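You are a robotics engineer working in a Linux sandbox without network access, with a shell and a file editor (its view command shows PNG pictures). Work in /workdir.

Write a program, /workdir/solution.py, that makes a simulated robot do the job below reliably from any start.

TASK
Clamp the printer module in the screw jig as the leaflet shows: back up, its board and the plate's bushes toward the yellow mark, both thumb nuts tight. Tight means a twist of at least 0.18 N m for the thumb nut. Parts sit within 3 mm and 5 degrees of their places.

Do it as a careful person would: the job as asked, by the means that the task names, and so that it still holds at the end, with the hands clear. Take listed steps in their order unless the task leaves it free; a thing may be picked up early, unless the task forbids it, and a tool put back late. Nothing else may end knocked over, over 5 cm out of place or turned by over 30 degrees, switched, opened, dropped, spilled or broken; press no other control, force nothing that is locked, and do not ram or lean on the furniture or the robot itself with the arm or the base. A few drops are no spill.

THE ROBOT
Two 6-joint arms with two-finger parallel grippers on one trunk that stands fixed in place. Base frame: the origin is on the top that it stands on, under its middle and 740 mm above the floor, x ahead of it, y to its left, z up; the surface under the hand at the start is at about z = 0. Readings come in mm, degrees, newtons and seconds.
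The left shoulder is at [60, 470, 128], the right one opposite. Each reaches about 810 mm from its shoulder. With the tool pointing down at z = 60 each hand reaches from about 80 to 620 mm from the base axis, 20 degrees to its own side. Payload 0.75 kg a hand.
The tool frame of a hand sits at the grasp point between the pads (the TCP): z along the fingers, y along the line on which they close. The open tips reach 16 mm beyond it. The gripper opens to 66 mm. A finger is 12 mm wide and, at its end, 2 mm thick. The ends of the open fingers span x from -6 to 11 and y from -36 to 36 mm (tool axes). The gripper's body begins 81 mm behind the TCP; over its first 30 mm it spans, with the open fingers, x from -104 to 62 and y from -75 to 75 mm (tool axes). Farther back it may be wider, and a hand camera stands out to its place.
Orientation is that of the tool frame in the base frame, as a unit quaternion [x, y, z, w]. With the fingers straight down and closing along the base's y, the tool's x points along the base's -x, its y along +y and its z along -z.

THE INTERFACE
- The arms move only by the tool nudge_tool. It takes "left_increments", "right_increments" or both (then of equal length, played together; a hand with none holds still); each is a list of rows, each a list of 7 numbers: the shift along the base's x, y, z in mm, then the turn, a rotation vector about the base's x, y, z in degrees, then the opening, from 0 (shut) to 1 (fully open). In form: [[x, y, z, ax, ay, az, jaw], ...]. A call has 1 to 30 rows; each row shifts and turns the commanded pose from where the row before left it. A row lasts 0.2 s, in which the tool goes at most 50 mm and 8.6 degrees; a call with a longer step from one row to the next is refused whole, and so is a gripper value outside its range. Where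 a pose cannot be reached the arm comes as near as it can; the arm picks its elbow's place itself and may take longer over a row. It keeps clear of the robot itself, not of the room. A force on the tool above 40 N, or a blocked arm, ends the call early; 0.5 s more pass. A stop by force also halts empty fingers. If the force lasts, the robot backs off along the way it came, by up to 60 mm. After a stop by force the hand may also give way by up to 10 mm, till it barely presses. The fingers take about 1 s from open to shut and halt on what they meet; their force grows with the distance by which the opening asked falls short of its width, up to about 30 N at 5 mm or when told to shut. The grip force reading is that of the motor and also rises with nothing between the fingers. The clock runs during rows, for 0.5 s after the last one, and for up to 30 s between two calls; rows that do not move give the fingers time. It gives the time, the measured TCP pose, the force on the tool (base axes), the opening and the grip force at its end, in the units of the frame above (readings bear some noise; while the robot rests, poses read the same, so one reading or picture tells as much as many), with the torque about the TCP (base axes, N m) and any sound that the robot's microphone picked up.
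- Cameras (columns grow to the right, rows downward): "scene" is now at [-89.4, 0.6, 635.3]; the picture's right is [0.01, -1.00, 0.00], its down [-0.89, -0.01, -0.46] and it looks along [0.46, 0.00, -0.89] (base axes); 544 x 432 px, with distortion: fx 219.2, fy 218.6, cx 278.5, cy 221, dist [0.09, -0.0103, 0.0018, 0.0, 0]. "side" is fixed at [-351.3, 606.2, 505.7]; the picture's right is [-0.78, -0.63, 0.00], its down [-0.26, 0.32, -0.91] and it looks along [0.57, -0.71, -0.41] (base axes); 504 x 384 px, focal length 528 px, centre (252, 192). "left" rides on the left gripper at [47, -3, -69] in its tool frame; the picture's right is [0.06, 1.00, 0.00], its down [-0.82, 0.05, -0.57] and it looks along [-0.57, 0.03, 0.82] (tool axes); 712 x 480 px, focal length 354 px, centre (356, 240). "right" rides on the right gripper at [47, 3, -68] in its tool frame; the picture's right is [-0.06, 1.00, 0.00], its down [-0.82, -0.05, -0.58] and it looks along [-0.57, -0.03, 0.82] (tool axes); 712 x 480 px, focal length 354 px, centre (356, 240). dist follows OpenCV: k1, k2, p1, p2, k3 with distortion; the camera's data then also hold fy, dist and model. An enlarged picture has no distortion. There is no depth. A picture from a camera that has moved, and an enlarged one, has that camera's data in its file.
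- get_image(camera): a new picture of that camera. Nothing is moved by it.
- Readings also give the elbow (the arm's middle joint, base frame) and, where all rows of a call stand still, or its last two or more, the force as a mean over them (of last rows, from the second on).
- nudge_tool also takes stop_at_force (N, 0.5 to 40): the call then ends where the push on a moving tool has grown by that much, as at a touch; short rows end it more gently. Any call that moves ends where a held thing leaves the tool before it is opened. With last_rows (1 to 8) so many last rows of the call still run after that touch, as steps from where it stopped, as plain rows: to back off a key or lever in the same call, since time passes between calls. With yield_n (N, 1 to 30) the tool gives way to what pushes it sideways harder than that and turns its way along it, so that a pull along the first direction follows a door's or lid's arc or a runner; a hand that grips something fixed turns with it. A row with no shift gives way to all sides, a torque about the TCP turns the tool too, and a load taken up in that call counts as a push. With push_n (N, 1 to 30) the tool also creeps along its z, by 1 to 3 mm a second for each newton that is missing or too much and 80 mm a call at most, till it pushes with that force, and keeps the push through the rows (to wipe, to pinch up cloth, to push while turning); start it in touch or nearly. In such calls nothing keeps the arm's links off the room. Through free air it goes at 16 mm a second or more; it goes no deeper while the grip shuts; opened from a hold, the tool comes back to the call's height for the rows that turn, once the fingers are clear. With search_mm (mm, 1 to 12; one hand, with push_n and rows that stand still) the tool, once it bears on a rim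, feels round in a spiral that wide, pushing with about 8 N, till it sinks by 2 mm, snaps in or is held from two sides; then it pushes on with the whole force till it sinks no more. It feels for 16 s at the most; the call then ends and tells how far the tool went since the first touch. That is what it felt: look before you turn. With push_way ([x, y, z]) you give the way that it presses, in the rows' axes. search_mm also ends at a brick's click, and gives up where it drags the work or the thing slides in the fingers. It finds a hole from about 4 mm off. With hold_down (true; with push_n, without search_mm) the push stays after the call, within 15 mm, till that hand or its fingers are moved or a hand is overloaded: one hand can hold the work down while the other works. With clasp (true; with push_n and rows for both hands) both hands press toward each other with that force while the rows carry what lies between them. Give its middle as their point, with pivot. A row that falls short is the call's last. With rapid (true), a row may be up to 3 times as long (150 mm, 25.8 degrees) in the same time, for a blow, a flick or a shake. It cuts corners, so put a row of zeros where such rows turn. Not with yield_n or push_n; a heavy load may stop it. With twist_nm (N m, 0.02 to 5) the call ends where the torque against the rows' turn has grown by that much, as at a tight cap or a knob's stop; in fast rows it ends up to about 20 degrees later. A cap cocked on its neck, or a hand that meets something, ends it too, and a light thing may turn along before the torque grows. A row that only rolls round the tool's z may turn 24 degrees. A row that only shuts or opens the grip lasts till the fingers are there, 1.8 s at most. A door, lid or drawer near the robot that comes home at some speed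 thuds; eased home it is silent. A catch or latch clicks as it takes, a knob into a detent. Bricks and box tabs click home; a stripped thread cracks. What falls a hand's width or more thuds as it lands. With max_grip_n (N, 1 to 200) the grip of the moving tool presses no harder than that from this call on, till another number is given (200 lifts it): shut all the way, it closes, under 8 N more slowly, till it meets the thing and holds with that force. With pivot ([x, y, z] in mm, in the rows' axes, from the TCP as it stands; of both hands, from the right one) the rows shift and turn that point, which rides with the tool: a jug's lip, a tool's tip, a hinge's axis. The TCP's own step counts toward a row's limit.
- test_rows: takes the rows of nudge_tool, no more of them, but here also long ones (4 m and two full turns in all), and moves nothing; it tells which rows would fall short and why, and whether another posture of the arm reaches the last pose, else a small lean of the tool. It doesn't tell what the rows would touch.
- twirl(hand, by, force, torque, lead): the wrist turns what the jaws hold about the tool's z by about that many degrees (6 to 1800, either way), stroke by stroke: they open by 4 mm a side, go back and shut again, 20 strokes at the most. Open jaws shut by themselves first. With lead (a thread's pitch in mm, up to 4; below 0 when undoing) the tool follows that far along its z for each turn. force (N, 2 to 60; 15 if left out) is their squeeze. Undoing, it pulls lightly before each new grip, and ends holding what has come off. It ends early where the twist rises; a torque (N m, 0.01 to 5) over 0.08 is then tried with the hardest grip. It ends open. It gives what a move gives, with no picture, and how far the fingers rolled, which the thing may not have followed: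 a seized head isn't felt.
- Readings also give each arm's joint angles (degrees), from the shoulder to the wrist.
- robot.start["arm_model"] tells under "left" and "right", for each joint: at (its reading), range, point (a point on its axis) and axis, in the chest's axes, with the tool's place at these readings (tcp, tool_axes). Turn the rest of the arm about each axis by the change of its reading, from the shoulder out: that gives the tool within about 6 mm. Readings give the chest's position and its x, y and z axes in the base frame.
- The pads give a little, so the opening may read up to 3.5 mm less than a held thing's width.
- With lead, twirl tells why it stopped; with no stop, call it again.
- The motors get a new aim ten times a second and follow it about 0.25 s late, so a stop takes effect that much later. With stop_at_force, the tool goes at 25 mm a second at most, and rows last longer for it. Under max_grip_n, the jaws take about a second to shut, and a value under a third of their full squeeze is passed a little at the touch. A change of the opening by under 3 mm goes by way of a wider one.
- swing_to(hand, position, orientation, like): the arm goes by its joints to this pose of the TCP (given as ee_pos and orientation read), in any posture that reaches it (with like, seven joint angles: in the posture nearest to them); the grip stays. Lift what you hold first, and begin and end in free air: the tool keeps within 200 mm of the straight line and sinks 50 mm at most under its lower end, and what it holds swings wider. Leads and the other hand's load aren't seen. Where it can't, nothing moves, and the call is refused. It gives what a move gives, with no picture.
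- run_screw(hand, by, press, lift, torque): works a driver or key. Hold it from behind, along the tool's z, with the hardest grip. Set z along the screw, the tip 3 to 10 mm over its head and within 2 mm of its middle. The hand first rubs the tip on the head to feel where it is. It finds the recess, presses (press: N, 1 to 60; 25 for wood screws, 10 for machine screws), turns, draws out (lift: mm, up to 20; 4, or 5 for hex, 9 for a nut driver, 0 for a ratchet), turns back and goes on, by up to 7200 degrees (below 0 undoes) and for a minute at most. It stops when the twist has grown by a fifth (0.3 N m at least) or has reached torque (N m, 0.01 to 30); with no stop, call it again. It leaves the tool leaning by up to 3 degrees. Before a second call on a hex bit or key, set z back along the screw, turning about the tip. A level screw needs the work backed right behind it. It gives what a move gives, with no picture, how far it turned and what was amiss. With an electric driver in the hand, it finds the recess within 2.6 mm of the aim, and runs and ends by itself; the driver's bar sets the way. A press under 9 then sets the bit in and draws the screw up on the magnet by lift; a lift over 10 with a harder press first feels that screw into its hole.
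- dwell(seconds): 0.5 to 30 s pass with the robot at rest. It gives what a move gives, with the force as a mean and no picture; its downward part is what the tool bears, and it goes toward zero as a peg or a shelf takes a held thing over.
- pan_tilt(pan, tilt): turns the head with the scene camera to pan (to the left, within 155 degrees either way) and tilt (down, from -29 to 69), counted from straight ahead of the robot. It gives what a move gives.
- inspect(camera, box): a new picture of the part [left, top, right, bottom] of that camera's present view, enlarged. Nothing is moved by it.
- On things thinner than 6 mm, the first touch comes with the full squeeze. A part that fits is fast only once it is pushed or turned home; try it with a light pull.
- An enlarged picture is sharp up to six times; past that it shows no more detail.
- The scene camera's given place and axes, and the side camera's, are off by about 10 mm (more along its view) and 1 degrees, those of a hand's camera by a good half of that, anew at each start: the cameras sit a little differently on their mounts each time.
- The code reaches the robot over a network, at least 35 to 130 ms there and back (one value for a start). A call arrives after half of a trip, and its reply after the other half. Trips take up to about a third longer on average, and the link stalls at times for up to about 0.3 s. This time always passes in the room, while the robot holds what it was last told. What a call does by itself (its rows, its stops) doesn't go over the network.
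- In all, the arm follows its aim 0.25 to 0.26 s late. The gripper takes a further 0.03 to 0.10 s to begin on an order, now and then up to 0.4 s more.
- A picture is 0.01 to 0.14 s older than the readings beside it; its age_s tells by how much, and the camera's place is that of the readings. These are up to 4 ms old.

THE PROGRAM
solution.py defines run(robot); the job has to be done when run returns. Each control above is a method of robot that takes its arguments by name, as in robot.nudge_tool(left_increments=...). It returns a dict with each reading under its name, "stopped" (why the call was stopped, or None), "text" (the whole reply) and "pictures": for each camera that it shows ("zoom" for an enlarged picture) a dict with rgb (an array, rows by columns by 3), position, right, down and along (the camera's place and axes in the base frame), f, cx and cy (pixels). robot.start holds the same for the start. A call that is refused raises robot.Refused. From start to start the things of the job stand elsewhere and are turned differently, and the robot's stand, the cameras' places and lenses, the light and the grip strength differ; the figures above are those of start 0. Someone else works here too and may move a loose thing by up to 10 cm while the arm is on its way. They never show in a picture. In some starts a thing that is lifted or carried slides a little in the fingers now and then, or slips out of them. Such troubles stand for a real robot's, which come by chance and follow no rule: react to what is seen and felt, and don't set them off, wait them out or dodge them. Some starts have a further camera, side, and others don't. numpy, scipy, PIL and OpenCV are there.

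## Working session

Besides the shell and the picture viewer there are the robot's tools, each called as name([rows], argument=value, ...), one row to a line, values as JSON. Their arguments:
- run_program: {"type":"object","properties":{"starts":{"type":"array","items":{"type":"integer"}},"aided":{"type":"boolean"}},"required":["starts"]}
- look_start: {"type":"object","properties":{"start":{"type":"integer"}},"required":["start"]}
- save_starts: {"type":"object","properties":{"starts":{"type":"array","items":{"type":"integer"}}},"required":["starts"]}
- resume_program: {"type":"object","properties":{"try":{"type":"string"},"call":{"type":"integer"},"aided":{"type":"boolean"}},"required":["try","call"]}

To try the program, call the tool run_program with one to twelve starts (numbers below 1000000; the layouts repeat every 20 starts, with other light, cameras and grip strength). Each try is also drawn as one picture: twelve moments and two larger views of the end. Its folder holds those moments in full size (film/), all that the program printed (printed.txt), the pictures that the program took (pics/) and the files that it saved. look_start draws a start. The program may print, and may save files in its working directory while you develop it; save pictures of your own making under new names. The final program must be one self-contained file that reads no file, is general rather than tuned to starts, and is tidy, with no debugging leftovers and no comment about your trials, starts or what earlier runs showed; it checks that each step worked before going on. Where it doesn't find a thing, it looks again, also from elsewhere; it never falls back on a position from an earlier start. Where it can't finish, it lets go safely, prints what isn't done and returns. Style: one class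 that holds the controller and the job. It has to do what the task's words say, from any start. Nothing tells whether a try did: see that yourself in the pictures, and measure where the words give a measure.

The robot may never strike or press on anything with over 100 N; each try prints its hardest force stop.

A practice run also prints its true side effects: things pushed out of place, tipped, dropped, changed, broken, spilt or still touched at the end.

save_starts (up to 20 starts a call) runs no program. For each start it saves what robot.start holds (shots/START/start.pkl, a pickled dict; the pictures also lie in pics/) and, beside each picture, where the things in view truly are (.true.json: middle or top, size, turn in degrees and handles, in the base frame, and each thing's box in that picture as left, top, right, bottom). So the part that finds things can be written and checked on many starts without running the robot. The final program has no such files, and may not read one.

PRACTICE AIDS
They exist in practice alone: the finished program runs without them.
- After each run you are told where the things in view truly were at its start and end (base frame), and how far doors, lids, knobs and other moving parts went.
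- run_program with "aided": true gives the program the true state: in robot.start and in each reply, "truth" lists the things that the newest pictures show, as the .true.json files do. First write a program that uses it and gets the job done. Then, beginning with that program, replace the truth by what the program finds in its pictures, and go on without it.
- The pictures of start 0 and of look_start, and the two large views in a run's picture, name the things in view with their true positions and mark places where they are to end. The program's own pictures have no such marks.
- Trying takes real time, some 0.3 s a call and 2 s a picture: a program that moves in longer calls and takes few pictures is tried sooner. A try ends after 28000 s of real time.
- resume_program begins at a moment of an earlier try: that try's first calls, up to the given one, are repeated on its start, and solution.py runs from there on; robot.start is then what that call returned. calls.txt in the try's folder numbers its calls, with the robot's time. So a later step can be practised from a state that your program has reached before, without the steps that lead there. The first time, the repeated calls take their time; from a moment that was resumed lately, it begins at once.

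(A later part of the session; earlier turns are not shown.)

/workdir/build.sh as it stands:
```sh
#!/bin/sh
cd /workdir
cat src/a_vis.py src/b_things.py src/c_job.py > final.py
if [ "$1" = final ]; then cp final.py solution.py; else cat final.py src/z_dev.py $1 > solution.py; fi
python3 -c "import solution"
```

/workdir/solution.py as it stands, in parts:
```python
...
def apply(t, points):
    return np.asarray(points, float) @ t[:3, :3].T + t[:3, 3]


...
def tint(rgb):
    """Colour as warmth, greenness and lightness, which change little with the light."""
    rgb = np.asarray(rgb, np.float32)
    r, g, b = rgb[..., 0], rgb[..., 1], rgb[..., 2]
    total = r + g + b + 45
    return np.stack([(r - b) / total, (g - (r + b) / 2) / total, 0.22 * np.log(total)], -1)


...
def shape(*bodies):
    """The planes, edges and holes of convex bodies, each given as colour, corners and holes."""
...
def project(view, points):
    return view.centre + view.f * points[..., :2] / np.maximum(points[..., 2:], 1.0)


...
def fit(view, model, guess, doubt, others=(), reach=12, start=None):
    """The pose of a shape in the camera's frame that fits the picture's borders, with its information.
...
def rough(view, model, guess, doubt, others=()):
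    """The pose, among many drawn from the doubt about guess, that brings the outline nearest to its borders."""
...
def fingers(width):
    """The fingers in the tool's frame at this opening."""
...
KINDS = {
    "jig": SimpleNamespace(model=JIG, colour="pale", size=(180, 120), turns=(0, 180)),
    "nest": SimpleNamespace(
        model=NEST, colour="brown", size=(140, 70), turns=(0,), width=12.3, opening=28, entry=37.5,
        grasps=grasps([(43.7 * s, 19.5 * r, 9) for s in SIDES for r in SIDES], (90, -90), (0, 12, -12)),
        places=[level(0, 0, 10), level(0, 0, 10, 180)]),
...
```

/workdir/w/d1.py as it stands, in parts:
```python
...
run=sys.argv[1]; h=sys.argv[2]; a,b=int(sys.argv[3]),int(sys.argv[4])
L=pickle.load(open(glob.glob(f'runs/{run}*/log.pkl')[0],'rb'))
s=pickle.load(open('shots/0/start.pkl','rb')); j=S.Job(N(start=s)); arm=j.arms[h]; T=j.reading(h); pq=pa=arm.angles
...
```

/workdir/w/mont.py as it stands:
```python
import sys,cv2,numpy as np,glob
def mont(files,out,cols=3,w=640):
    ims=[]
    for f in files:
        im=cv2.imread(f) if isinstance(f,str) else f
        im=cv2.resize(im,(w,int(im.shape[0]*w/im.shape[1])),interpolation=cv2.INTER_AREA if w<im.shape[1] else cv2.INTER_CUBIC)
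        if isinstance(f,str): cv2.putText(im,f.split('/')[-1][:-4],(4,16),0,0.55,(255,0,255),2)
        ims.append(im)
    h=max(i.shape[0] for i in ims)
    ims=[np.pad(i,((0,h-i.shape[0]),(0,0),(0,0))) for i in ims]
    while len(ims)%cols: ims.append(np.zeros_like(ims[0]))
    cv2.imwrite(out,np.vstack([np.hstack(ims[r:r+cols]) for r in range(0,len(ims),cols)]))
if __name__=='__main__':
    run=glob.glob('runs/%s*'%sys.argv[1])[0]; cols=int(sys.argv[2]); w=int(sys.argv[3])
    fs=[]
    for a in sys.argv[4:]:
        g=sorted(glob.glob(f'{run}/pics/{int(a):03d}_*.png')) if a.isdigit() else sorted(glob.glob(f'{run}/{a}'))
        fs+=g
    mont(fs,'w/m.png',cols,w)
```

View /workdir/w/m.png

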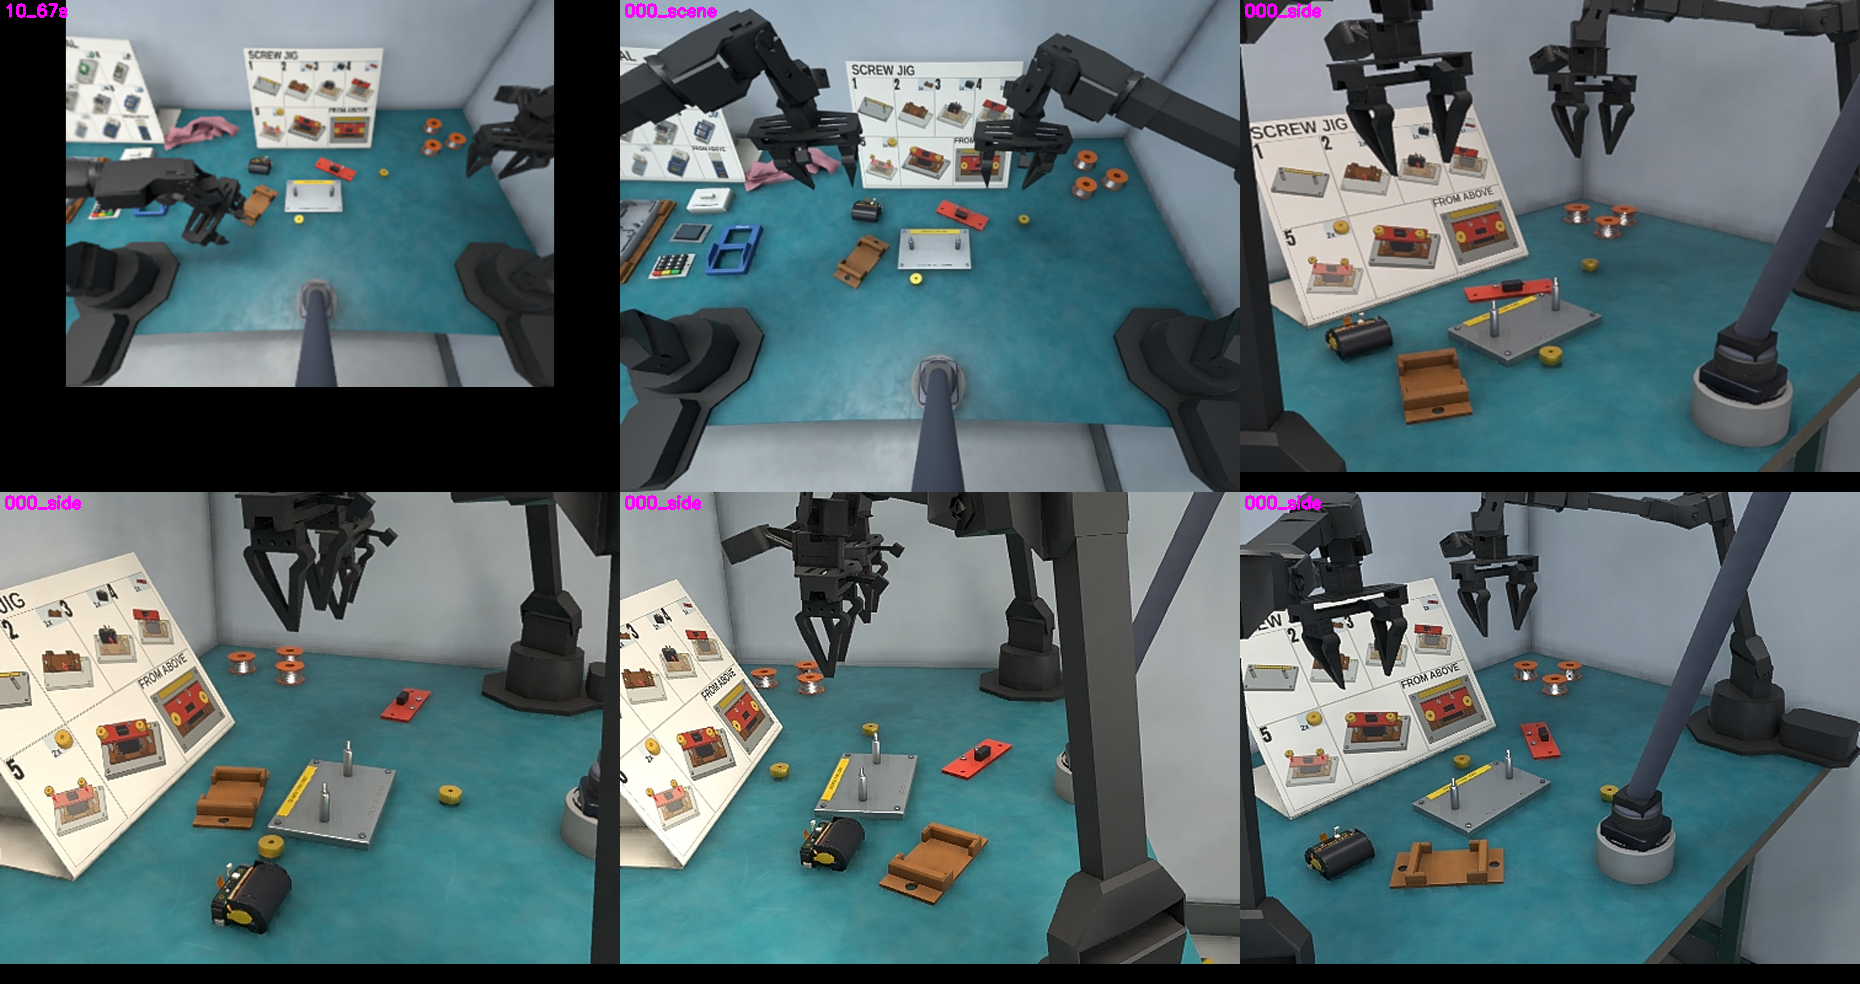

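```bash
cd /workdir; cat > w/ov.py <<'E'
"""usage: ov.py RUN cols width n:name ...   (refit=1 to refit with the present code)"""
import sys,pickle,glob,os; sys.path.insert(0,'.'); sys.path.insert(0,'w')
import solution as S, numpy as np, cv2
from types import SimpleNamespace as N
from mont import mont
def load(run):
    d=glob.glob(f'/workdir/runs/{run}*')[0]; L=pickle.load(open(d+'/log.pkl','rb')); L['dir']=d; return L
def view(L,f):
    rgb=cv2.imread('%s/v%03d.jpg'%(L['dir'],f['n']))[...,::-1].astype(np.float32)
    return N(rgb=rgb,tints=S.tint(rgb),f=f['f'],centre=f['centre'],size=np.array(rgb.shape[1::-1]),given=f['given'])
def model(f,name): return S.fingers(f['widths'][name]) if name in S.HANDS else S.KINDS[name.split()[0]].model
def others(f):
    fr=f['frames']; return [(model(f,o),fr[o]) for o in S.HANDS+('jig',)+S.LOOSE if o!=f['name'] and o in fr and (f['camera']==o+' camera' or o not in S.HANDS and np.linalg.norm(fr[o][:3,3]-fr[f['name']][:3,3])<200)]
def draw(v,r,crop=True,txt=''):
    k=3; im=cv2.resize(np.ascontiguousarray(v.rgb[...,::-1]).astype(np.uint8),None,fx=k,fy=k,interpolation=cv2.INTER_CUBIC)
    if hasattr(r,'line'):
        px=S.project(v,S.apply(r.at,r.line.points))
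        for p,ok in zip(px,r.found&(np.abs(r.miss)<1.5)): cv2.circle(im,tuple(np.round(((p+0.5)*k-0.5)*16).astype(int).tolist()),30,(0,255,0) if ok else (255,0,255),-1,cv2.LINE_AA,4)
        if crop:
            c=(px.max(0)+px.min(0))/2*k; h=max(np.ptp(px[:,0])*0.75,np.ptp(px[:,1]))*k*0.6+30; h=min(h,240*k)
            im=cv2.getRectSubPix(im,(int(h*2.66),int(h*2)),tuple(np.clip(c,(h*1.33,h),np.array(im.shape[1::-1])-(h*1.33,h))))
    im=cv2.resize(im,(800,int(800*im.shape[0]/im.shape[1])),interpolation=cv2.INTER_AREA); cv2.putText(im,txt,(5,22),0,0.8,(255,0,255),2)
    return im
if __name__=='__main__':
    L=load(sys.argv[1]); ims=[]
    for a in sys.argv[4:]:
        n,name=a.split(':'); f=max([f for f in L['fits'] if f['n']==int(n) and f['name'].startswith(name)],key=lambda f:f['seen'].support); v=view(L,f); r=f['seen']
        if os.environ.get('refit'):
            m=model(f,f['name']); r=S.fit(v,m,f['guess'],f['doubt'],others(f),reach=6,start=S.rough(v,m,f['guess'],f['doubt'],others(f)))
        ims.append(draw(v,r,txt='%s %.2f'%(a,r.support)))
    mont(ims,'w/m.png',int(sys.argv[2]),int(sys.argv[3]))
E
./build.sh; python3 w/ov.py 006 3 620 9:nut 13:nut 12:nut 7:mod 8:plate 40:nest 87:mod 98:mod 46:jig
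```

```text
(no output)
```

View /workdir/w/m.png

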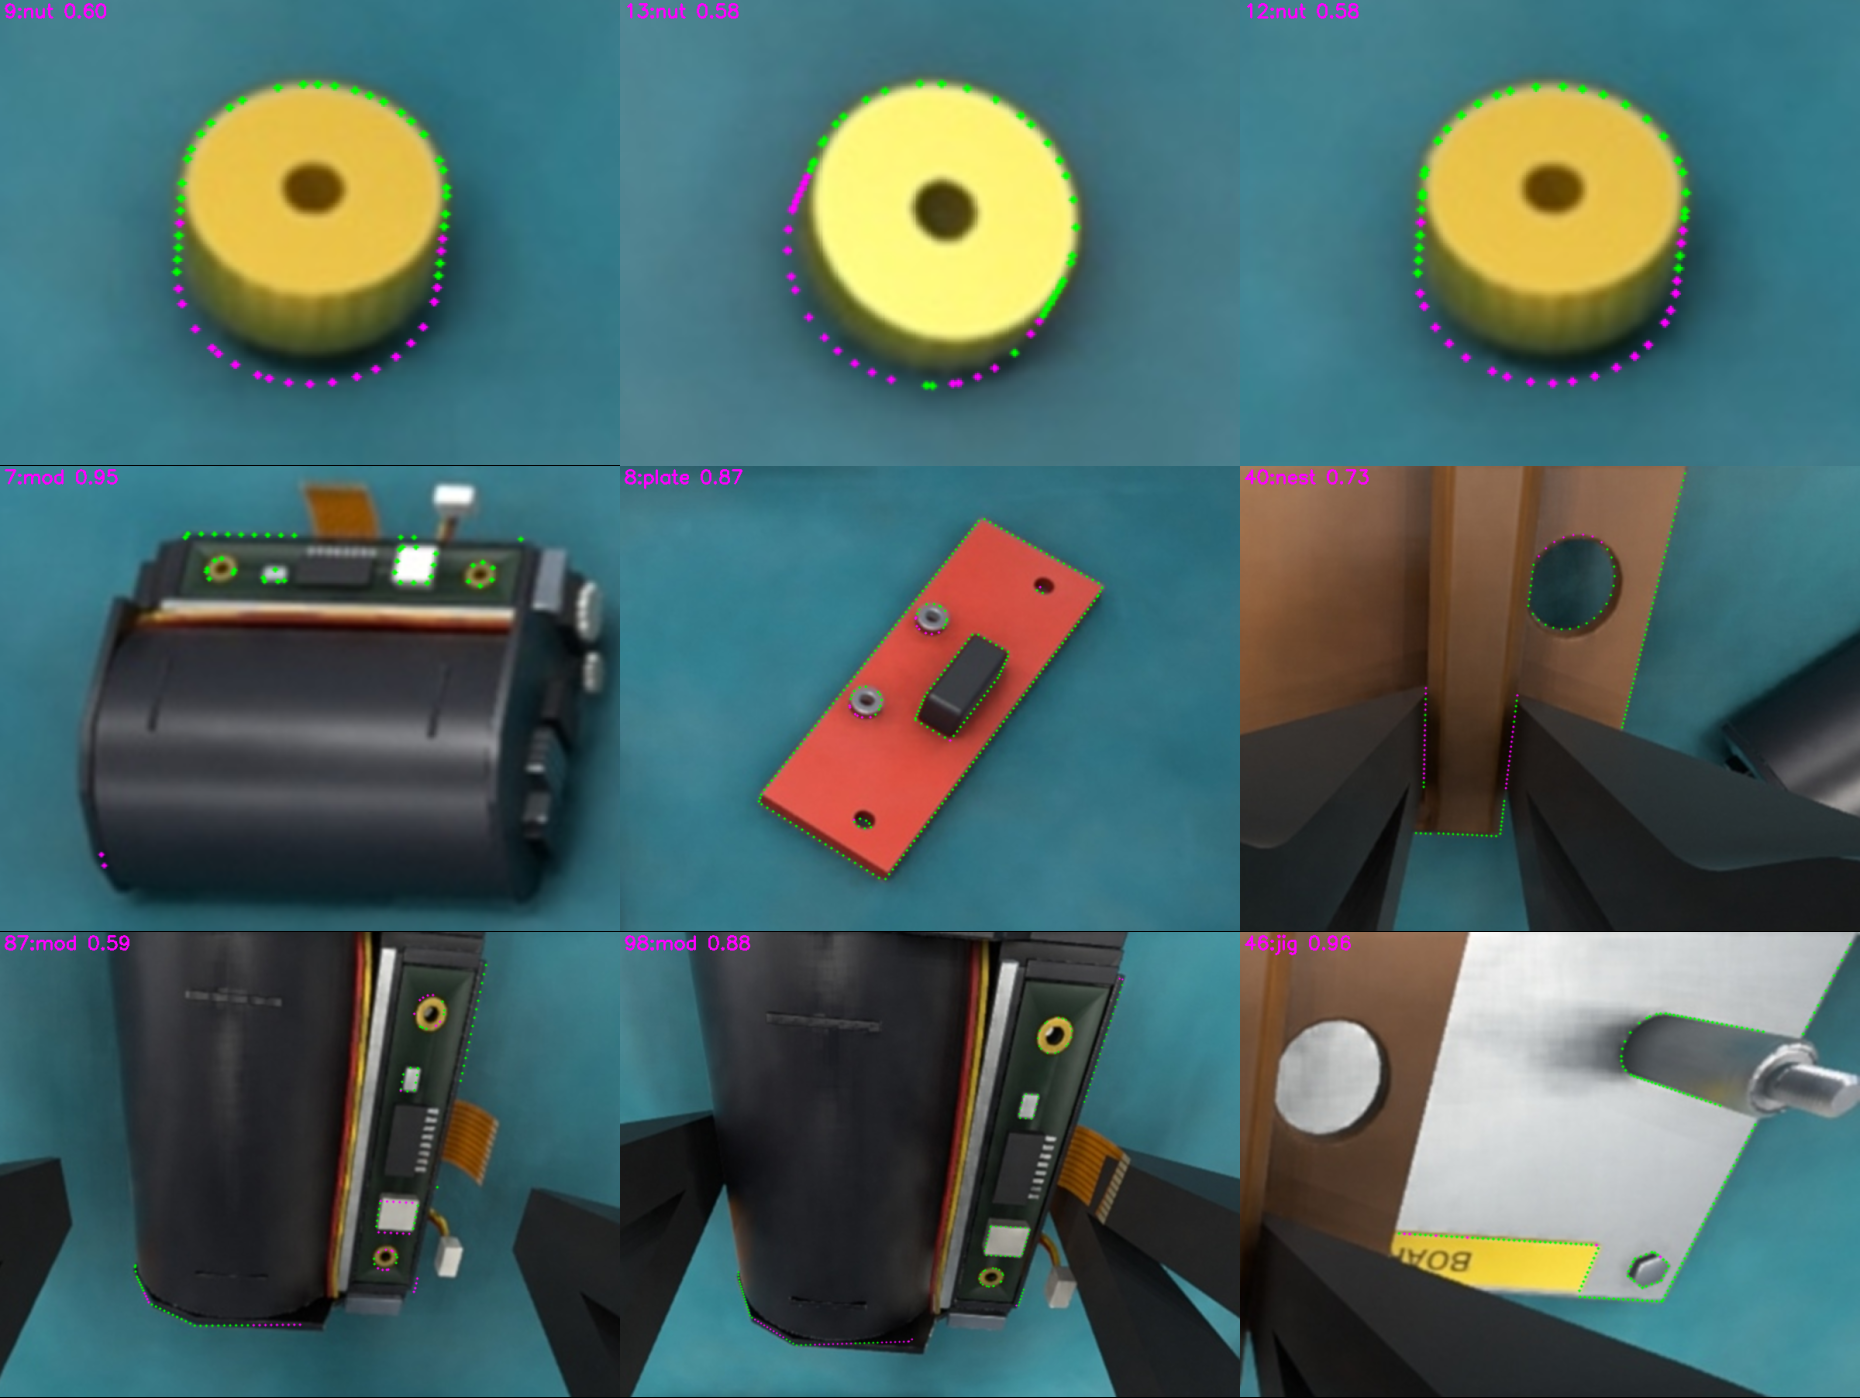

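```bash
cd /workdir && ls && cat build.sh && wc -l src/* && cat src/a_vis.py
```

```text
build.sh
final.py
pics
runs
shots
solution.py
src
start0
w
#!/bin/sh
cd /workdir
cat src/a_vis.py src/b_things.py src/c_job.py > final.py
if [ "$1" = final ]; then cp final.py solution.py; else cat final.py src/z_dev.py $1 > solution.py; fi
python3 -c "import solution"
  309 src/a_vis.py
  136 src/b_things.py
  445 src/c_job.py
   18 src/x1.py
   78 src/z_dev.py
  986 total
"""Clamps the printer module in the screw jig: nest, module, guide plate, two thumb nuts."""
from types import SimpleNamespace

import cv2
import numpy as np
from scipy.spatial import ConvexHull
from scipy.spatial.transform import Rotation


# ---------------------------------------------------------------- poses (4 x 4, mm and radians)

def pose(shift=(0, 0, 0), turn=(0, 0, 0)):
    """A pose from a shift and a rotation vector."""
    t = np.eye(4)
    t[:3, :3] = cv2.Rodrigues(np.array(turn, float))[0]
    t[:3, 3] = shift
    return t


def level(x, y, z, yaw=0.0):
    """An upright pose, turned by yaw degrees."""
    return pose((x, y, z), (0, 0, np.radians(yaw)))


def inv(t):
    out = np.eye(4)
    out[:3, :3] = t[:3, :3].T
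    out[:3, 3] = -t[:3, :3].T @ t[:3, 3]
    return out


def twist(t):
    """The shift and the rotation vector of a pose."""
    return np.r_[t[:3, 3], Rotation.from_matrix(t[:3, :3]).as_rotvec()]


def apply(t, points):
    return np.asarray(points, float) @ t[:3, :3].T + t[:3, 3]


def adjoint(t):
    """Carries a small motion from the frame t into the frame that t is given in."""
    out = np.zeros((6, 6))
    out[:3, :3] = out[3:, 3:] = t[:3, :3]
    out[:3, 3:] = np.cross(t[:3, 3], t[:3, :3].T).T
    return out


def spread(mm, degrees):
    """A covariance of a pose from standard deviations, one or three each."""
    return np.diag(np.r_[np.broadcast_to(mm, 3), np.radians(np.broadcast_to(degrees, 3))] ** 2)


# ---------------------------------------------------------------- shapes, made of convex bodies

COLOURS = {"mat": (55, 130, 140), "steel": (185, 190, 195), "brown": (165, 112, 68), "red": (200, 65, 58),
           "yellow": (215, 185, 45), "black": (42, 44, 48), "white": (230, 232, 232), "green": (45, 62, 48),
           "grey": (105, 110, 114), "mixed": (0, 0, 0)}
MAT, MIXED = 0, len(COLOURS) - 1


def tint(rgb):
    """Colour as warmth, greenness and lightness, which change little with the light."""
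    rgb = np.asarray(rgb, np.float32)
    r, g, b = rgb[..., 0], rgb[..., 1], rgb[..., 2]
    total = r + g + b + 45
    return np.stack([(r - b) / total, (g - (r + b) / 2) / total, 0.22 * np.log(total)], -1)


TINTS = tint(list(COLOURS.values()))


def box(colour, xs, ys, zs, bevel=0.0, holes=()):
    """A block, with a bevel round its top and upright holes (x, y, radius)."""
    rings = [(0, zs[0]), (0, zs[1] - bevel), (bevel, zs[1])]
    return colour, [(x, y, z) for b, z in rings for x in (min(xs) + b, max(xs) - b)
                    for y in (min(ys) + b, max(ys) - b)], holes


def disc(colour, x, y, radius, zs, bevel=0.0, holes=(), sides=24):
    angles = np.arange(sides) * 2 * np.pi / sides
    rings = [(radius, zs[0]), (radius, zs[1] - bevel), (radius - bevel, zs[1])]
    k = 2 / (1 + np.cos(np.pi / sides))
    return colour, [(x + k * r * np.cos(a), y + k * r * np.sin(a), z) for r, z in rings for a in angles], holes


def shape(*bodies):
    """The planes, edges and holes of convex bodies, each given as colour, corners and holes."""
    planes, first, edges, rims, holes = [], [], [], [], []
    for n, (_, corners, bores) in enumerate(bodies):
        hull = ConvexHull(np.unique(np.round(corners, 6), axis=0))
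        faces = hull.equations
        first.append(len(planes))
        planes += list(faces[np.unique(faces.round(3), axis=0, return_index=True)[1]])
        for i, (triangle, beside) in enumerate(zip(hull.simplices, hull.neighbors)):
            for k, j in enumerate(beside):
                if i < j and faces[i, :3] @ faces[j, :3] < 0.99999:
                    edges.append(np.r_[hull.points[np.delete(triangle, k)].ravel(), faces[i, :3], faces[j, :3], n])
        for x, y, radius in bores:
            holes.append((n, x, y, radius))
            for z in (hull.min_bound[2], hull.max_bound[2]):
                for a in np.arange(32) * np.pi / 16:
                    c, s = np.cos(a), np.sin(a)
                    rims.append((x + radius * c, y + radius * s, z, -s, c, 0, n, radius * np.pi / 16))
    return SimpleNamespace(planes=np.array(planes), first=np.array(first), edges=np.array(edges),
                           rims=np.reshape(rims, (-1, 8)), holes=holes,
                           colours=np.array([list(COLOURS).index(b[0]) for b in bodies]),
                           corners=np.vstack([b[1] for b in bodies]))


def cast(model, at, rays):
    """Depth and colour of what rays from the camera meet first on a shape that is at this pose."""
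    eye, rays = inv(at)[:3, 3], (rays @ at[:3, :3]).astype(np.float32)
    slope = rays @ model.planes[:, :3].T.astype(np.float32)
    slope[np.abs(slope) < 1e-9] = 1e-9
    reach = -(model.planes[:, :3] @ eye + model.planes[:, 3]).astype(np.float32) / slope
    enter = np.maximum.reduceat(np.where(slope < 0, reach, -1e6), model.first, 1)
    leave = np.minimum.reduceat(np.where(slope > 0, reach, 1e6), model.first, 1)
    hit = (enter < leave) & (enter > 0)
    for n, x, y, radius in model.holes:
        within = [np.hypot(*(eye[:2] - (x, y) + rays[:, :2] * t[:, n, None]).T) < radius for t in (enter, leave)]
        hit[:, n] &= ~(within[0] & within[1])
    depth = np.where(hit, enter, np.inf)
    return depth.min(1), model.colours[depth.argmin(1)]


# ---------------------------------------------------------------- pictures

def prepare(picture):
    """A picture without distortion, with its tints and the camera's pose as given."""
    rgb, f, centre = np.asarray(picture["rgb"]), picture["f"], np.array([picture["cx"], picture["cy"]], float)
    if picture.get("dist") is not None:
        lens = np.array([[f, 0, centre[0] - 0.5], [0, picture.get("fy", f), centre[1] - 0.5], [0, 0, 1]])
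        ideal = lens.copy()
        ideal[1, 1] = f
        rgb = cv2.undistort(rgb, lens, np.array(picture["dist"], float), None, ideal)
    given = np.eye(4)
    given[:3, :3] = Rotation.from_matrix(np.c_[picture["right"], picture["down"], picture["along"]]).as_matrix()
    given[:3, 3] = picture["position"]
    smooth = cv2.GaussianBlur(rgb.astype(np.float32), (0, 0), 0.6)
    return SimpleNamespace(rgb=smooth, tints=tint(smooth), f=f, centre=centre - 0.5, given=given,
                           size=np.array(rgb.shape[1::-1]))


def project(view, points):
    return view.centre + view.f * points[..., :2] / np.maximum(points[..., 2:], 1.0)


def rays_of(view, pixels):
    return np.c_[(pixels - view.centre) / view.f, np.ones(len(pixels))]


def sample(image, pixels):
    pixels = pixels.astype(np.float32)
    return cv2.remap(image, pixels[..., 0], pixels[..., 1], cv2.INTER_LINEAR, borderMode=cv2.BORDER_REPLICATE)


def outline(view, model, at, others=(), step=4.0):
    """Points of a shape, in its own frame, where the view must show a border between two colours."""
    eye = inv(at)[:3, 3]
    e = model.edges
    e = e[np.sum((e[:, :3] - eye) * e[:, 6:9], 1) * np.sum((e[:, :3] - eye) * e[:, 9:12], 1) < 0]
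    run = e[:, 3:6] - e[:, :3]
    length = np.linalg.norm(run, axis=1)
    pitch = step * max(apply(at, model.corners)[:, 2].mean(), 40) / view.f
    marks = np.arange(pitch / 2, length.sum(), pitch)
    k = np.searchsorted(np.cumsum(length), marks)
    rims = model.rims[::max(1, int(pitch / model.rims[0, 7]))] if len(model.rims) else model.rims
    points = np.r_[e[k, 3:6] - run[k] * ((np.cumsum(length)[k] - marks) / length[k])[:, None], rims[:, :3]]
    along = np.r_[run[k] / length[k, None], rims[:, 3:6]]
    own = model.colours[np.r_[e[k, 12], rims[:, 6]].astype(int)]

    seen = apply(at, points)
    pixels = project(view, seen)
    keep = (seen[:, 2] > 15) & np.all((pixels > 4) & (pixels < view.size - 5), 1) & (own != MIXED)
    points, along, own, seen, pixels = points[keep], along[keep], own[keep], seen[keep], pixels[keep]
    normals = (project(view, apply(at, points + 0.05 * along)) - pixels)[:, ::-1] * (1, -1)
    normals /= np.linalg.norm(normals, axis=1)[:, None] + 1e-12

    rays = rays_of(view, (pixels[:, None] + normals[:, None] * np.c_[[-2.5, -0.4, 0.4, 2.5]]).reshape(-1, 2))
    depth, colour = cast(model, at, rays)
    mine = np.isfinite(depth)
    for other, there in others:
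        d, c = cast(other, there, rays)
        mine &= d >= depth
        colour, depth = np.where(d < depth, c, colour), np.minimum(d, depth)
    colour = np.where(np.isfinite(depth), colour, MAT).reshape(-1, 4)
    depth, mine = depth.reshape(-1, 4), mine.reshape(-1, 4)
    flip = colour[:, 1] != own
    for table in (colour, depth, mine):
        table[flip] = table[flip, ::-1]
    normals[flip] *= -1
    keep = ((colour[:, 0] == own) & (colour[:, 1] == own) & mine[:, 1] & (colour[:, 2] == colour[:, 3])
            & (colour[:, 2] != own) & (colour[:, 2] != MIXED) & (depth[:, 2] > seen[:, 2] - 2)
            & (depth[:, 1] > seen[:, 2] - 8))
    change = TINTS[colour[keep, 2]] - TINTS[own[keep]]
    return SimpleNamespace(points=points[keep], normals=normals[keep], inside=own[keep], outside=colour[keep, 2],
                           change=change / np.sum(change ** 2, 1)[:, None])


def borders(view, line, at, reach):
    """Where the picture shows each point's border, within reach pixels, and whether it shows one."""
    pixels = project(view, apply(at, line.points))
    half = int(2 * reach) + 8
    offsets = np.arange(-half, half + 1) / 2
    spots = pixels[:, None] + line.normals[:, None] * offsets[:, None]
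    sideways = line.normals[:, None, ::-1] * (1, -1)
    rgb = sum(sample(view.rgb, spots + k * sideways) for k in (-1, 0, 1)) / 3
    profile = np.sum(tint(rgb) * line.change[:, None], 2)
    rise = profile[:, 8:] - profile[:, :-8]
    sharp = np.linalg.norm(rgb[:, 2:] - rgb[:, :-2], axis=2)
    before, peak, after = sharp[:, 2:-4], sharp[:, 3:-3], sharp[:, 4:-2]
    offsets = offsets[4:-4]
    score = np.clip(rise, 0, 0.7) * np.sqrt(peak) * np.exp(-0.5 * (offsets / reach) ** 2)
    score *= (peak >= before) & (peak > after) & (rise > 0.15) & (peak > 4)
    rows, best = np.arange(len(pixels)), score.argmax(1)
    a, b, c = before[rows, best], peak[rows, best], after[rows, best]
    shift = offsets[best] + 0.25 * (a - c) / np.minimum(a - 2 * b + c, -1e-6)
    found = score[rows, best] > 0
    return pixels + line.normals * np.where(found, shift, 0)[:, None], found


def fit(view, model, guess, doubt, others=(), reach=12, start=None):
    """The pose of a shape in the camera's frame that fits the picture's borders, with its information.

    doubt is the covariance of guess in the shape's frame; others are shapes and poses that may hide it."""
    at, prior = guess if start is None else start, np.linalg.inv(doubt)
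    result = SimpleNamespace(at=at, info=np.zeros((6, 6)), support=0.0, count=0)
    for span in [r for r in (24, 12, 6) if r <= reach] + [4, 2.5]:
        line = outline(view, model, at, others, step=6.0 if span > 4 else 4.0)
        if len(line.points) < 8:
            return result
        target, found = borders(view, line, at, span)
        for scale in (span / 2, span / 3, span / 5, span / 6):
            seen = apply(at, line.points)
            miss = np.sum((target - project(view, seen)) * line.normals, 1)
            pull = np.c_[line.normals, -np.sum(line.normals * seen[:, :2], 1) / seen[:, 2]]
            pull = pull * (view.f / seen[:, 2:]) @ at[:3, :3]
            slope = np.c_[pull, np.cross(line.points, pull)]
            weight = found / (1 + (miss / scale) ** 2) ** 2 / (3 * scale) ** 2
            info = slope.T * weight @ slope
            step = np.linalg.solve(info + prior, slope.T @ (weight * miss) - prior @ twist(inv(guess) @ at))
            at = at @ pose(step[:3], step[3:])
    good = found & (np.abs(miss) < 1.5)
    share = np.minimum(1, 30 / np.bincount(line.inside)[line.inside])
    return SimpleNamespace(at=at, info=info * min(1, 80 / len(good)), support=np.average(good, weights=share),
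                           count=int(good.sum()), line=line, miss=miss, found=found)


def rough(view, model, guess, doubt, others=()):
    """The pose, among many drawn from the doubt about guess, that brings the outline nearest to its borders."""
    chance, best, cloud = np.random.default_rng(0), np.zeros(6), 2 * doubt
    for _ in range(4):
        line = outline(view, model, guess @ pose(best[:3], best[3:]), others, step=9.0)
        if len(line.points) < 8:
            break
        draws = np.r_[[best], chance.multivariate_normal(best, cloud, 700)]
        moved = line.points @ Rotation.from_rotvec(draws[:, 3:]).as_matrix().transpose(0, 2, 1) + draws[:, None, :3]
        pixels = project(view, apply(guess, moved))
        scatter = np.median(np.linalg.norm(pixels - pixels[0], axis=2))
        if scatter < 3:
            break
        gap = np.clip(scatter / 4, 2, 14)
        blurred = cv2.GaussianBlur(view.tints, (0, 0), gap / 2)
        rise = sample(blurred, pixels + gap * line.normals) - sample(blurred, pixels - gap * line.normals)
        order = np.argsort(-np.clip(np.sum(rise * line.change, 2), -0.3, 0.8).mean(1))
        best, cloud = draws[order[0]], np.cov(draws[order[:25]].T) + 0.03 * cloud
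    return guess @ pose(best[:3], best[3:])


GRID = 3.0
TABLE = np.stack(np.meshgrid(np.arange(-60, 660, GRID), np.arange(-600, 600, GRID), indexing="ij"), -1)


def colour_masks(view, camera):
    """For each colour, the points of the table's grid where the view shows it."""
    seen = apply(inv(camera), np.dstack([TABLE, np.full(TABLE.shape[:2], 10.0)]))
    pixels = project(view, seen)
    shown = (seen[..., 2] > 20) & np.all((pixels > 0) & (pixels < view.size - 1), 2)
    hue, strength, light = cv2.split(cv2.cvtColor(sample(view.rgb, pixels), cv2.COLOR_RGB2HSV))
    mat = shown & (hue > 150) & (hue < 215) & (strength > 0.12)
    usual = np.median(light[mat]) if mat.any() else 128
    masks = {"mat": mat & ((strength > 0.4) | (light > 0.9 * usual)),
             "pale": (strength < 0.25) & (light > 0.9 * usual),
             "dark": (strength < 0.45) & (light < 0.9 * usual),
             "red": ((hue > 340) | (hue < 14)) & (strength > 0.3),
             "brown": (hue > 14) & (hue < 42) & (strength > 0.2),
             "yellow": (hue > 42) & (hue < 90) & (strength > 0.2) & (light > 0.6 * usual)}
    return {colour: (mask & shown).astype(np.float32) for colour, mask in masks.items()}


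def patches(masks, colour, size, front=False):
    """Middles and turns of patches of this colour and size with mat round them, or in front, the likeliest first."""
    apart = (masks["mat"] + 1 - masks[colour]) / 2
    half = int(np.hypot(*size) / 2 / GRID) + 7
    offsets = GRID * np.dstack(np.mgrid[-half:half + 1, -half:half + 1])
    turns, scores = np.arange(-30, 31, 2) if front else np.arange(-90, 90, 6) if size[0] != size[1] else [0], []
    for turn in turns:
        local = offsets @ level(0, 0, 0, turn)[:2, :2]
        beyond = np.max(np.abs(local) - np.array(size) / 2, 2)
        core, ring = beyond < 0, (beyond > 7) & (beyond < 19) & ((local[..., 0] < -size[0] / 2) | (not front))
        scores.append(cv2.filter2D(masks[colour], -1, core / core.sum(), borderType=cv2.BORDER_CONSTANT)
                      * cv2.filter2D(apart, -1, ring / ring.sum(), borderType=cv2.BORDER_CONSTANT) ** 2)
    score, found = np.max(scores, 0), []
    while len(found) < 4 and score.max() > 0.25:
        cell = np.unravel_index(score.argmax(), score.shape)
        found.append((*TABLE[cell], turns[np.argmax([s[cell] for s in scores])], score.max()))
        score[np.linalg.norm(TABLE - TABLE[cell], axis=2) < size[0]] = 0
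    return found
```

```bash
cd /workdir && cat src/b_things.py
```

```text
# ---------------------------------------------------------------- the things (z up from the foot, y toward the mark)

SIDES = (-1, 1)
STUD, POST_TOP, STUD_TOP = 58.0, 47.5, 60.0

JIG = shape(
    box("steel", (-89.4, 89.4), (-59.45, 59.45), (9.3, 9.5)),
    box("yellow", (-65.1, 65.1), (44.4, 57.5), (10.7, 10.8)),
    box("mixed", (-65.1, 65.1), (57.5, 60), (9, 10.8)),
    *[("grey", [(80 * s + 4.5 * np.sin(a), 50 * r + 4.5 * np.cos(a), z) for a in np.arange(6) * np.pi / 3
                for z in (10, 12.3)], ()) for s in SIDES for r in SIDES],
    *[disc("grey", STUD * s, 0, 6.05, (10, 42)) for s in SIDES],
    *[disc("mixed", STUD * s, 0, radius, zs, sides=12) for s in SIDES
      for radius, zs in ((6.05, (42, POST_TOP)), (3, (POST_TOP, STUD_TOP)))])

NEST = shape(
    box("brown", (-70, 70), (-34.85, 34.85), (0, 4.5), holes=[(STUD * s, 0, 6.9) for s in SIDES]),
    *[box("brown", (37.5 * s, 49.8 * s), (-34.85, 34.85), (4.5, 20.3), 1.7) for s in SIDES],
    *[box("brown", (24 * s, 39.5 * s), (31.2 * r, 34.85 * r), (4.5, 20.3), 1.5) for s in SIDES for r in SIDES])

DRUM = [(-4.8 + 22 * np.cos(a), 11.1 + 22 * np.sin(a)) for a in np.radians(np.arange(50, 171, 10))]
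CHEEK = [(-27.4, 15), (-22.7, 25.4), (-12.9, 32.2), (7.9, 30.5), (14, 25), (14, 12), (-27.4, 12)]
MODULE = shape(
    ("black", [(x, y, z) for x in (-30.4, 30.9) for y, z in DRUM + [(10, 12)]], ()),
    *[("black", [(x, y, z) for x in xs for y, z in CHEEK], ()) for xs in ((-32.4, -30.4), (30.9, 32.9))],
    box("black", (-28, 28), (16, 29.4), (20, 24.8)),
    *[disc("yellow", 21 * s, 22.5, 2.2, (24.9, 25), sides=16) for s in SIDES],
    box("white", (8.1, 14), (19.3, 25.9), (27.2, 27.4)),
    box("white", (-13.4, -10), (20, 22.1), (25.8, 26)),
    *[box("mixed", *sizes) for sizes in (
        ((-33, 33.5), (-27.4, 14), (0, 14.5)), ((-36.5, -32.9), (-21, 14), (0, 26)), ((33.4, 36.5), (-24, 14), (0, 20)),
        ((-36, 36), (8, 16), (0, 27)), ((-35.5, 35.5), (16, 31), (0, 19)), ((-35.5, -28.5), (16, 28), (0, 26)),
        ((28.5, 35.5), (16, 28), (0, 26)), ((-9, 4), (29, 34), (15, 34)), ((11, 22), (29, 35), (15, 35)))])

PLATE = shape(
    box("red", (-70, 70), (-16, 31), (0, 6.1), holes=[(STUD * s, 0, 3.5) for s in SIDES]),
    box("black", (-15.6, 15.6), (-6.6, 6.6), (6.1, 22), 1.2),
    *[disc("steel", 21 * s, 22.55, 4.85, (6.1, 10)) for s in SIDES])

NUT = shape(disc("yellow", 0, 0, 14, (0, 16), 0.5, holes=[(0, 0, 3)], sides=32))

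LEAFLET = shape(("white", [(x, y, z) for x, z in ((-10, 0), (115, 270), (190, 0)) for y in (-220, 220)], ()))
ROBOT = shape(("black", [(x - 0.15 * z, y, z) for x, y, z in disc("black", 0, 0, 48, (0, 600), sides=12)[1]], ()),
              *[disc("black", 60, 470 * s, 105, (0, 130), sides=12) for s in SIDES])

DOWN = pose(turn=(0, np.pi, 0))
TIP = np.array([3.4, 0, 16])


def fingers(width):
    """The fingers in the tool's frame at this opening."""
    wedge = ([(x, y, 16) for x in (-1.5, 8.4) for y in (-0.1, 1.67)]
             + [(x, y, -30) for x in (-18.2, 17.4) for y in (4.55, 22.4)])
    root = [(x, y, -24) for x in (-17, 17) for y in (3, 21)] + [(x, y, -55) for x in (-28, 30) for y in (6, 34)]
    return shape(*[(colour, [(x, s * (width / 2 + y), z) for x, y, z in corners], ())
                   for s in SIDES for colour, corners in (("black", wedge), ("mixed", root))])


def hand_points(width):
    """Points on the outside of the hand, in the tool's frame, at this opening."""
    tips = [(TIP[0] + x * (5 + 0.28 * up) - 0.08 * up, s * (width / 2 + y), 16 - up) for up in range(0, 71, 7)
            for x in (-1, 0, 1) for y in (0.1 * up, 1.7 + 0.45 * up) for s in SIDES]
    body = [(x, y, z) for x in (-104, -60, -20, 20, 62) for y in (-75, -35, 0, 35, 75) for z in (-81, -135)
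            if abs(y) < 40 or abs(x) < 30]
    return np.array(tips + body + [(60, 0, -55), (0, 0, -240)])


def gap_to(model, points):
    """About how far the nearest of these points, in a shape's frame, is from it."""
    return np.maximum.reduceat(points @ model.planes[:, :3].T + model.planes[:, 3], model.first, 1).min()


def grasps(tips, turns, leans):
    """Poses of the tool on a thing, each with its cost: tips at a point, turned, leaning about the closing line."""
    return [(level(*tip, turn) @ DOWN @ pose(turn=(0, np.radians(lean), 0)) @ pose(-TIP), abs(lean) / 10)
            for tip in tips for turn in turns for lean in leans]


# colour and size: its patch in a picture from above; turns: the ways it may lie on that patch;
# width and opening: of the fingers on it and on the way to it; entry: how far above its place it first may touch.
KINDS = {
    "jig": SimpleNamespace(model=JIG, colour="pale", size=(180, 120), turns=(0, 180)),
    "nest": SimpleNamespace(
        model=NEST, colour="brown", size=(140, 70), turns=(0,), width=12.3, opening=28, entry=37.5,
        grasps=grasps([(43.7 * s, 19.5 * r, 9) for s in SIDES for r in SIDES], (90, -90), (0, 12, -12)),
        places=[level(0, 0, 10), level(0, 0, 10, 180)]),
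    "module": SimpleNamespace(
        model=MODULE, colour="dark", size=(64, 64), turns=range(0, 360, 30), width=59, opening=66, entry=16,
        grasps=grasps([(0, 0.5, 9)], (0, 180), (0, 10, -10, 20, -20, 28, -28)),
        places=[level(0, 0, 14.5)]),
    "plate": SimpleNamespace(
        model=PLATE, colour="red", size=(140, 47), turns=(0, 180), width=31.5, opening=48, entry=12.5,
        grasps=grasps([(0, 0, 10)], (90, -90), (0, 10, -10, 20, -20)),
        places=[level(0, 0, POST_TOP)]),
    "nut": SimpleNamespace(
        model=NUT, colour="yellow", size=(26, 26), turns=(0,), width=28, opening=44, entry=6.5,
        grasps=[(level(0, 0, 20, turn) @ DOWN, 0) for turn in range(0, 360, 30)]),
}


# ---------------------------------------------------------------- the arm's joints

JOINTS = [0, 1, 3, 4, 5, 6]


def chain(arm, angles):
    """The tool's pose at these joint angles, and how it moves in its own frame with each joint."""
    at, slope = np.eye(4), np.zeros((6, 6))
    for j, (point, axis) in enumerate(zip(arm.points, arm.axes)):
        slope[:3, j], slope[3:, j] = at[:3, :3] @ point + at[:3, 3], at[:3, :3] @ axis
        turn = pose(turn=axis * (angles[j] - arm.rest[j]))
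        turn[:3, 3] = point - turn[:3, :3] @ point
        at = at @ turn
    at = at @ arm.tool
    slope[:3] = np.cross(slope[3:].T, at[:3, 3] - slope[:3].T).T
    return at, np.r_[at[:3, :3].T @ slope[:3], at[:3, :3].T @ slope[3:]]


def solve(arm, target, angles):
    """Joint angles near these that bring the tool to the target, or None if there are none."""
    for _ in range(25):
        at, slope = chain(arm, angles)
        miss = twist(inv(at) @ target)
        if np.abs(miss).max() < 1e-5:
            return (angles + np.pi) % (2 * np.pi) - np.pi
        step = np.linalg.lstsq(slope, miss, rcond=None)[0]
        angles = angles + step / max(1, np.abs(step[:5]).max() / 0.4)
        angles[2] = max(angles[2], 0.25)
    return None


def raised(at, up, across=(0, 0)):
    """A pose after a shift along the base's axes."""
    return pose((*across, up)) @ at
```

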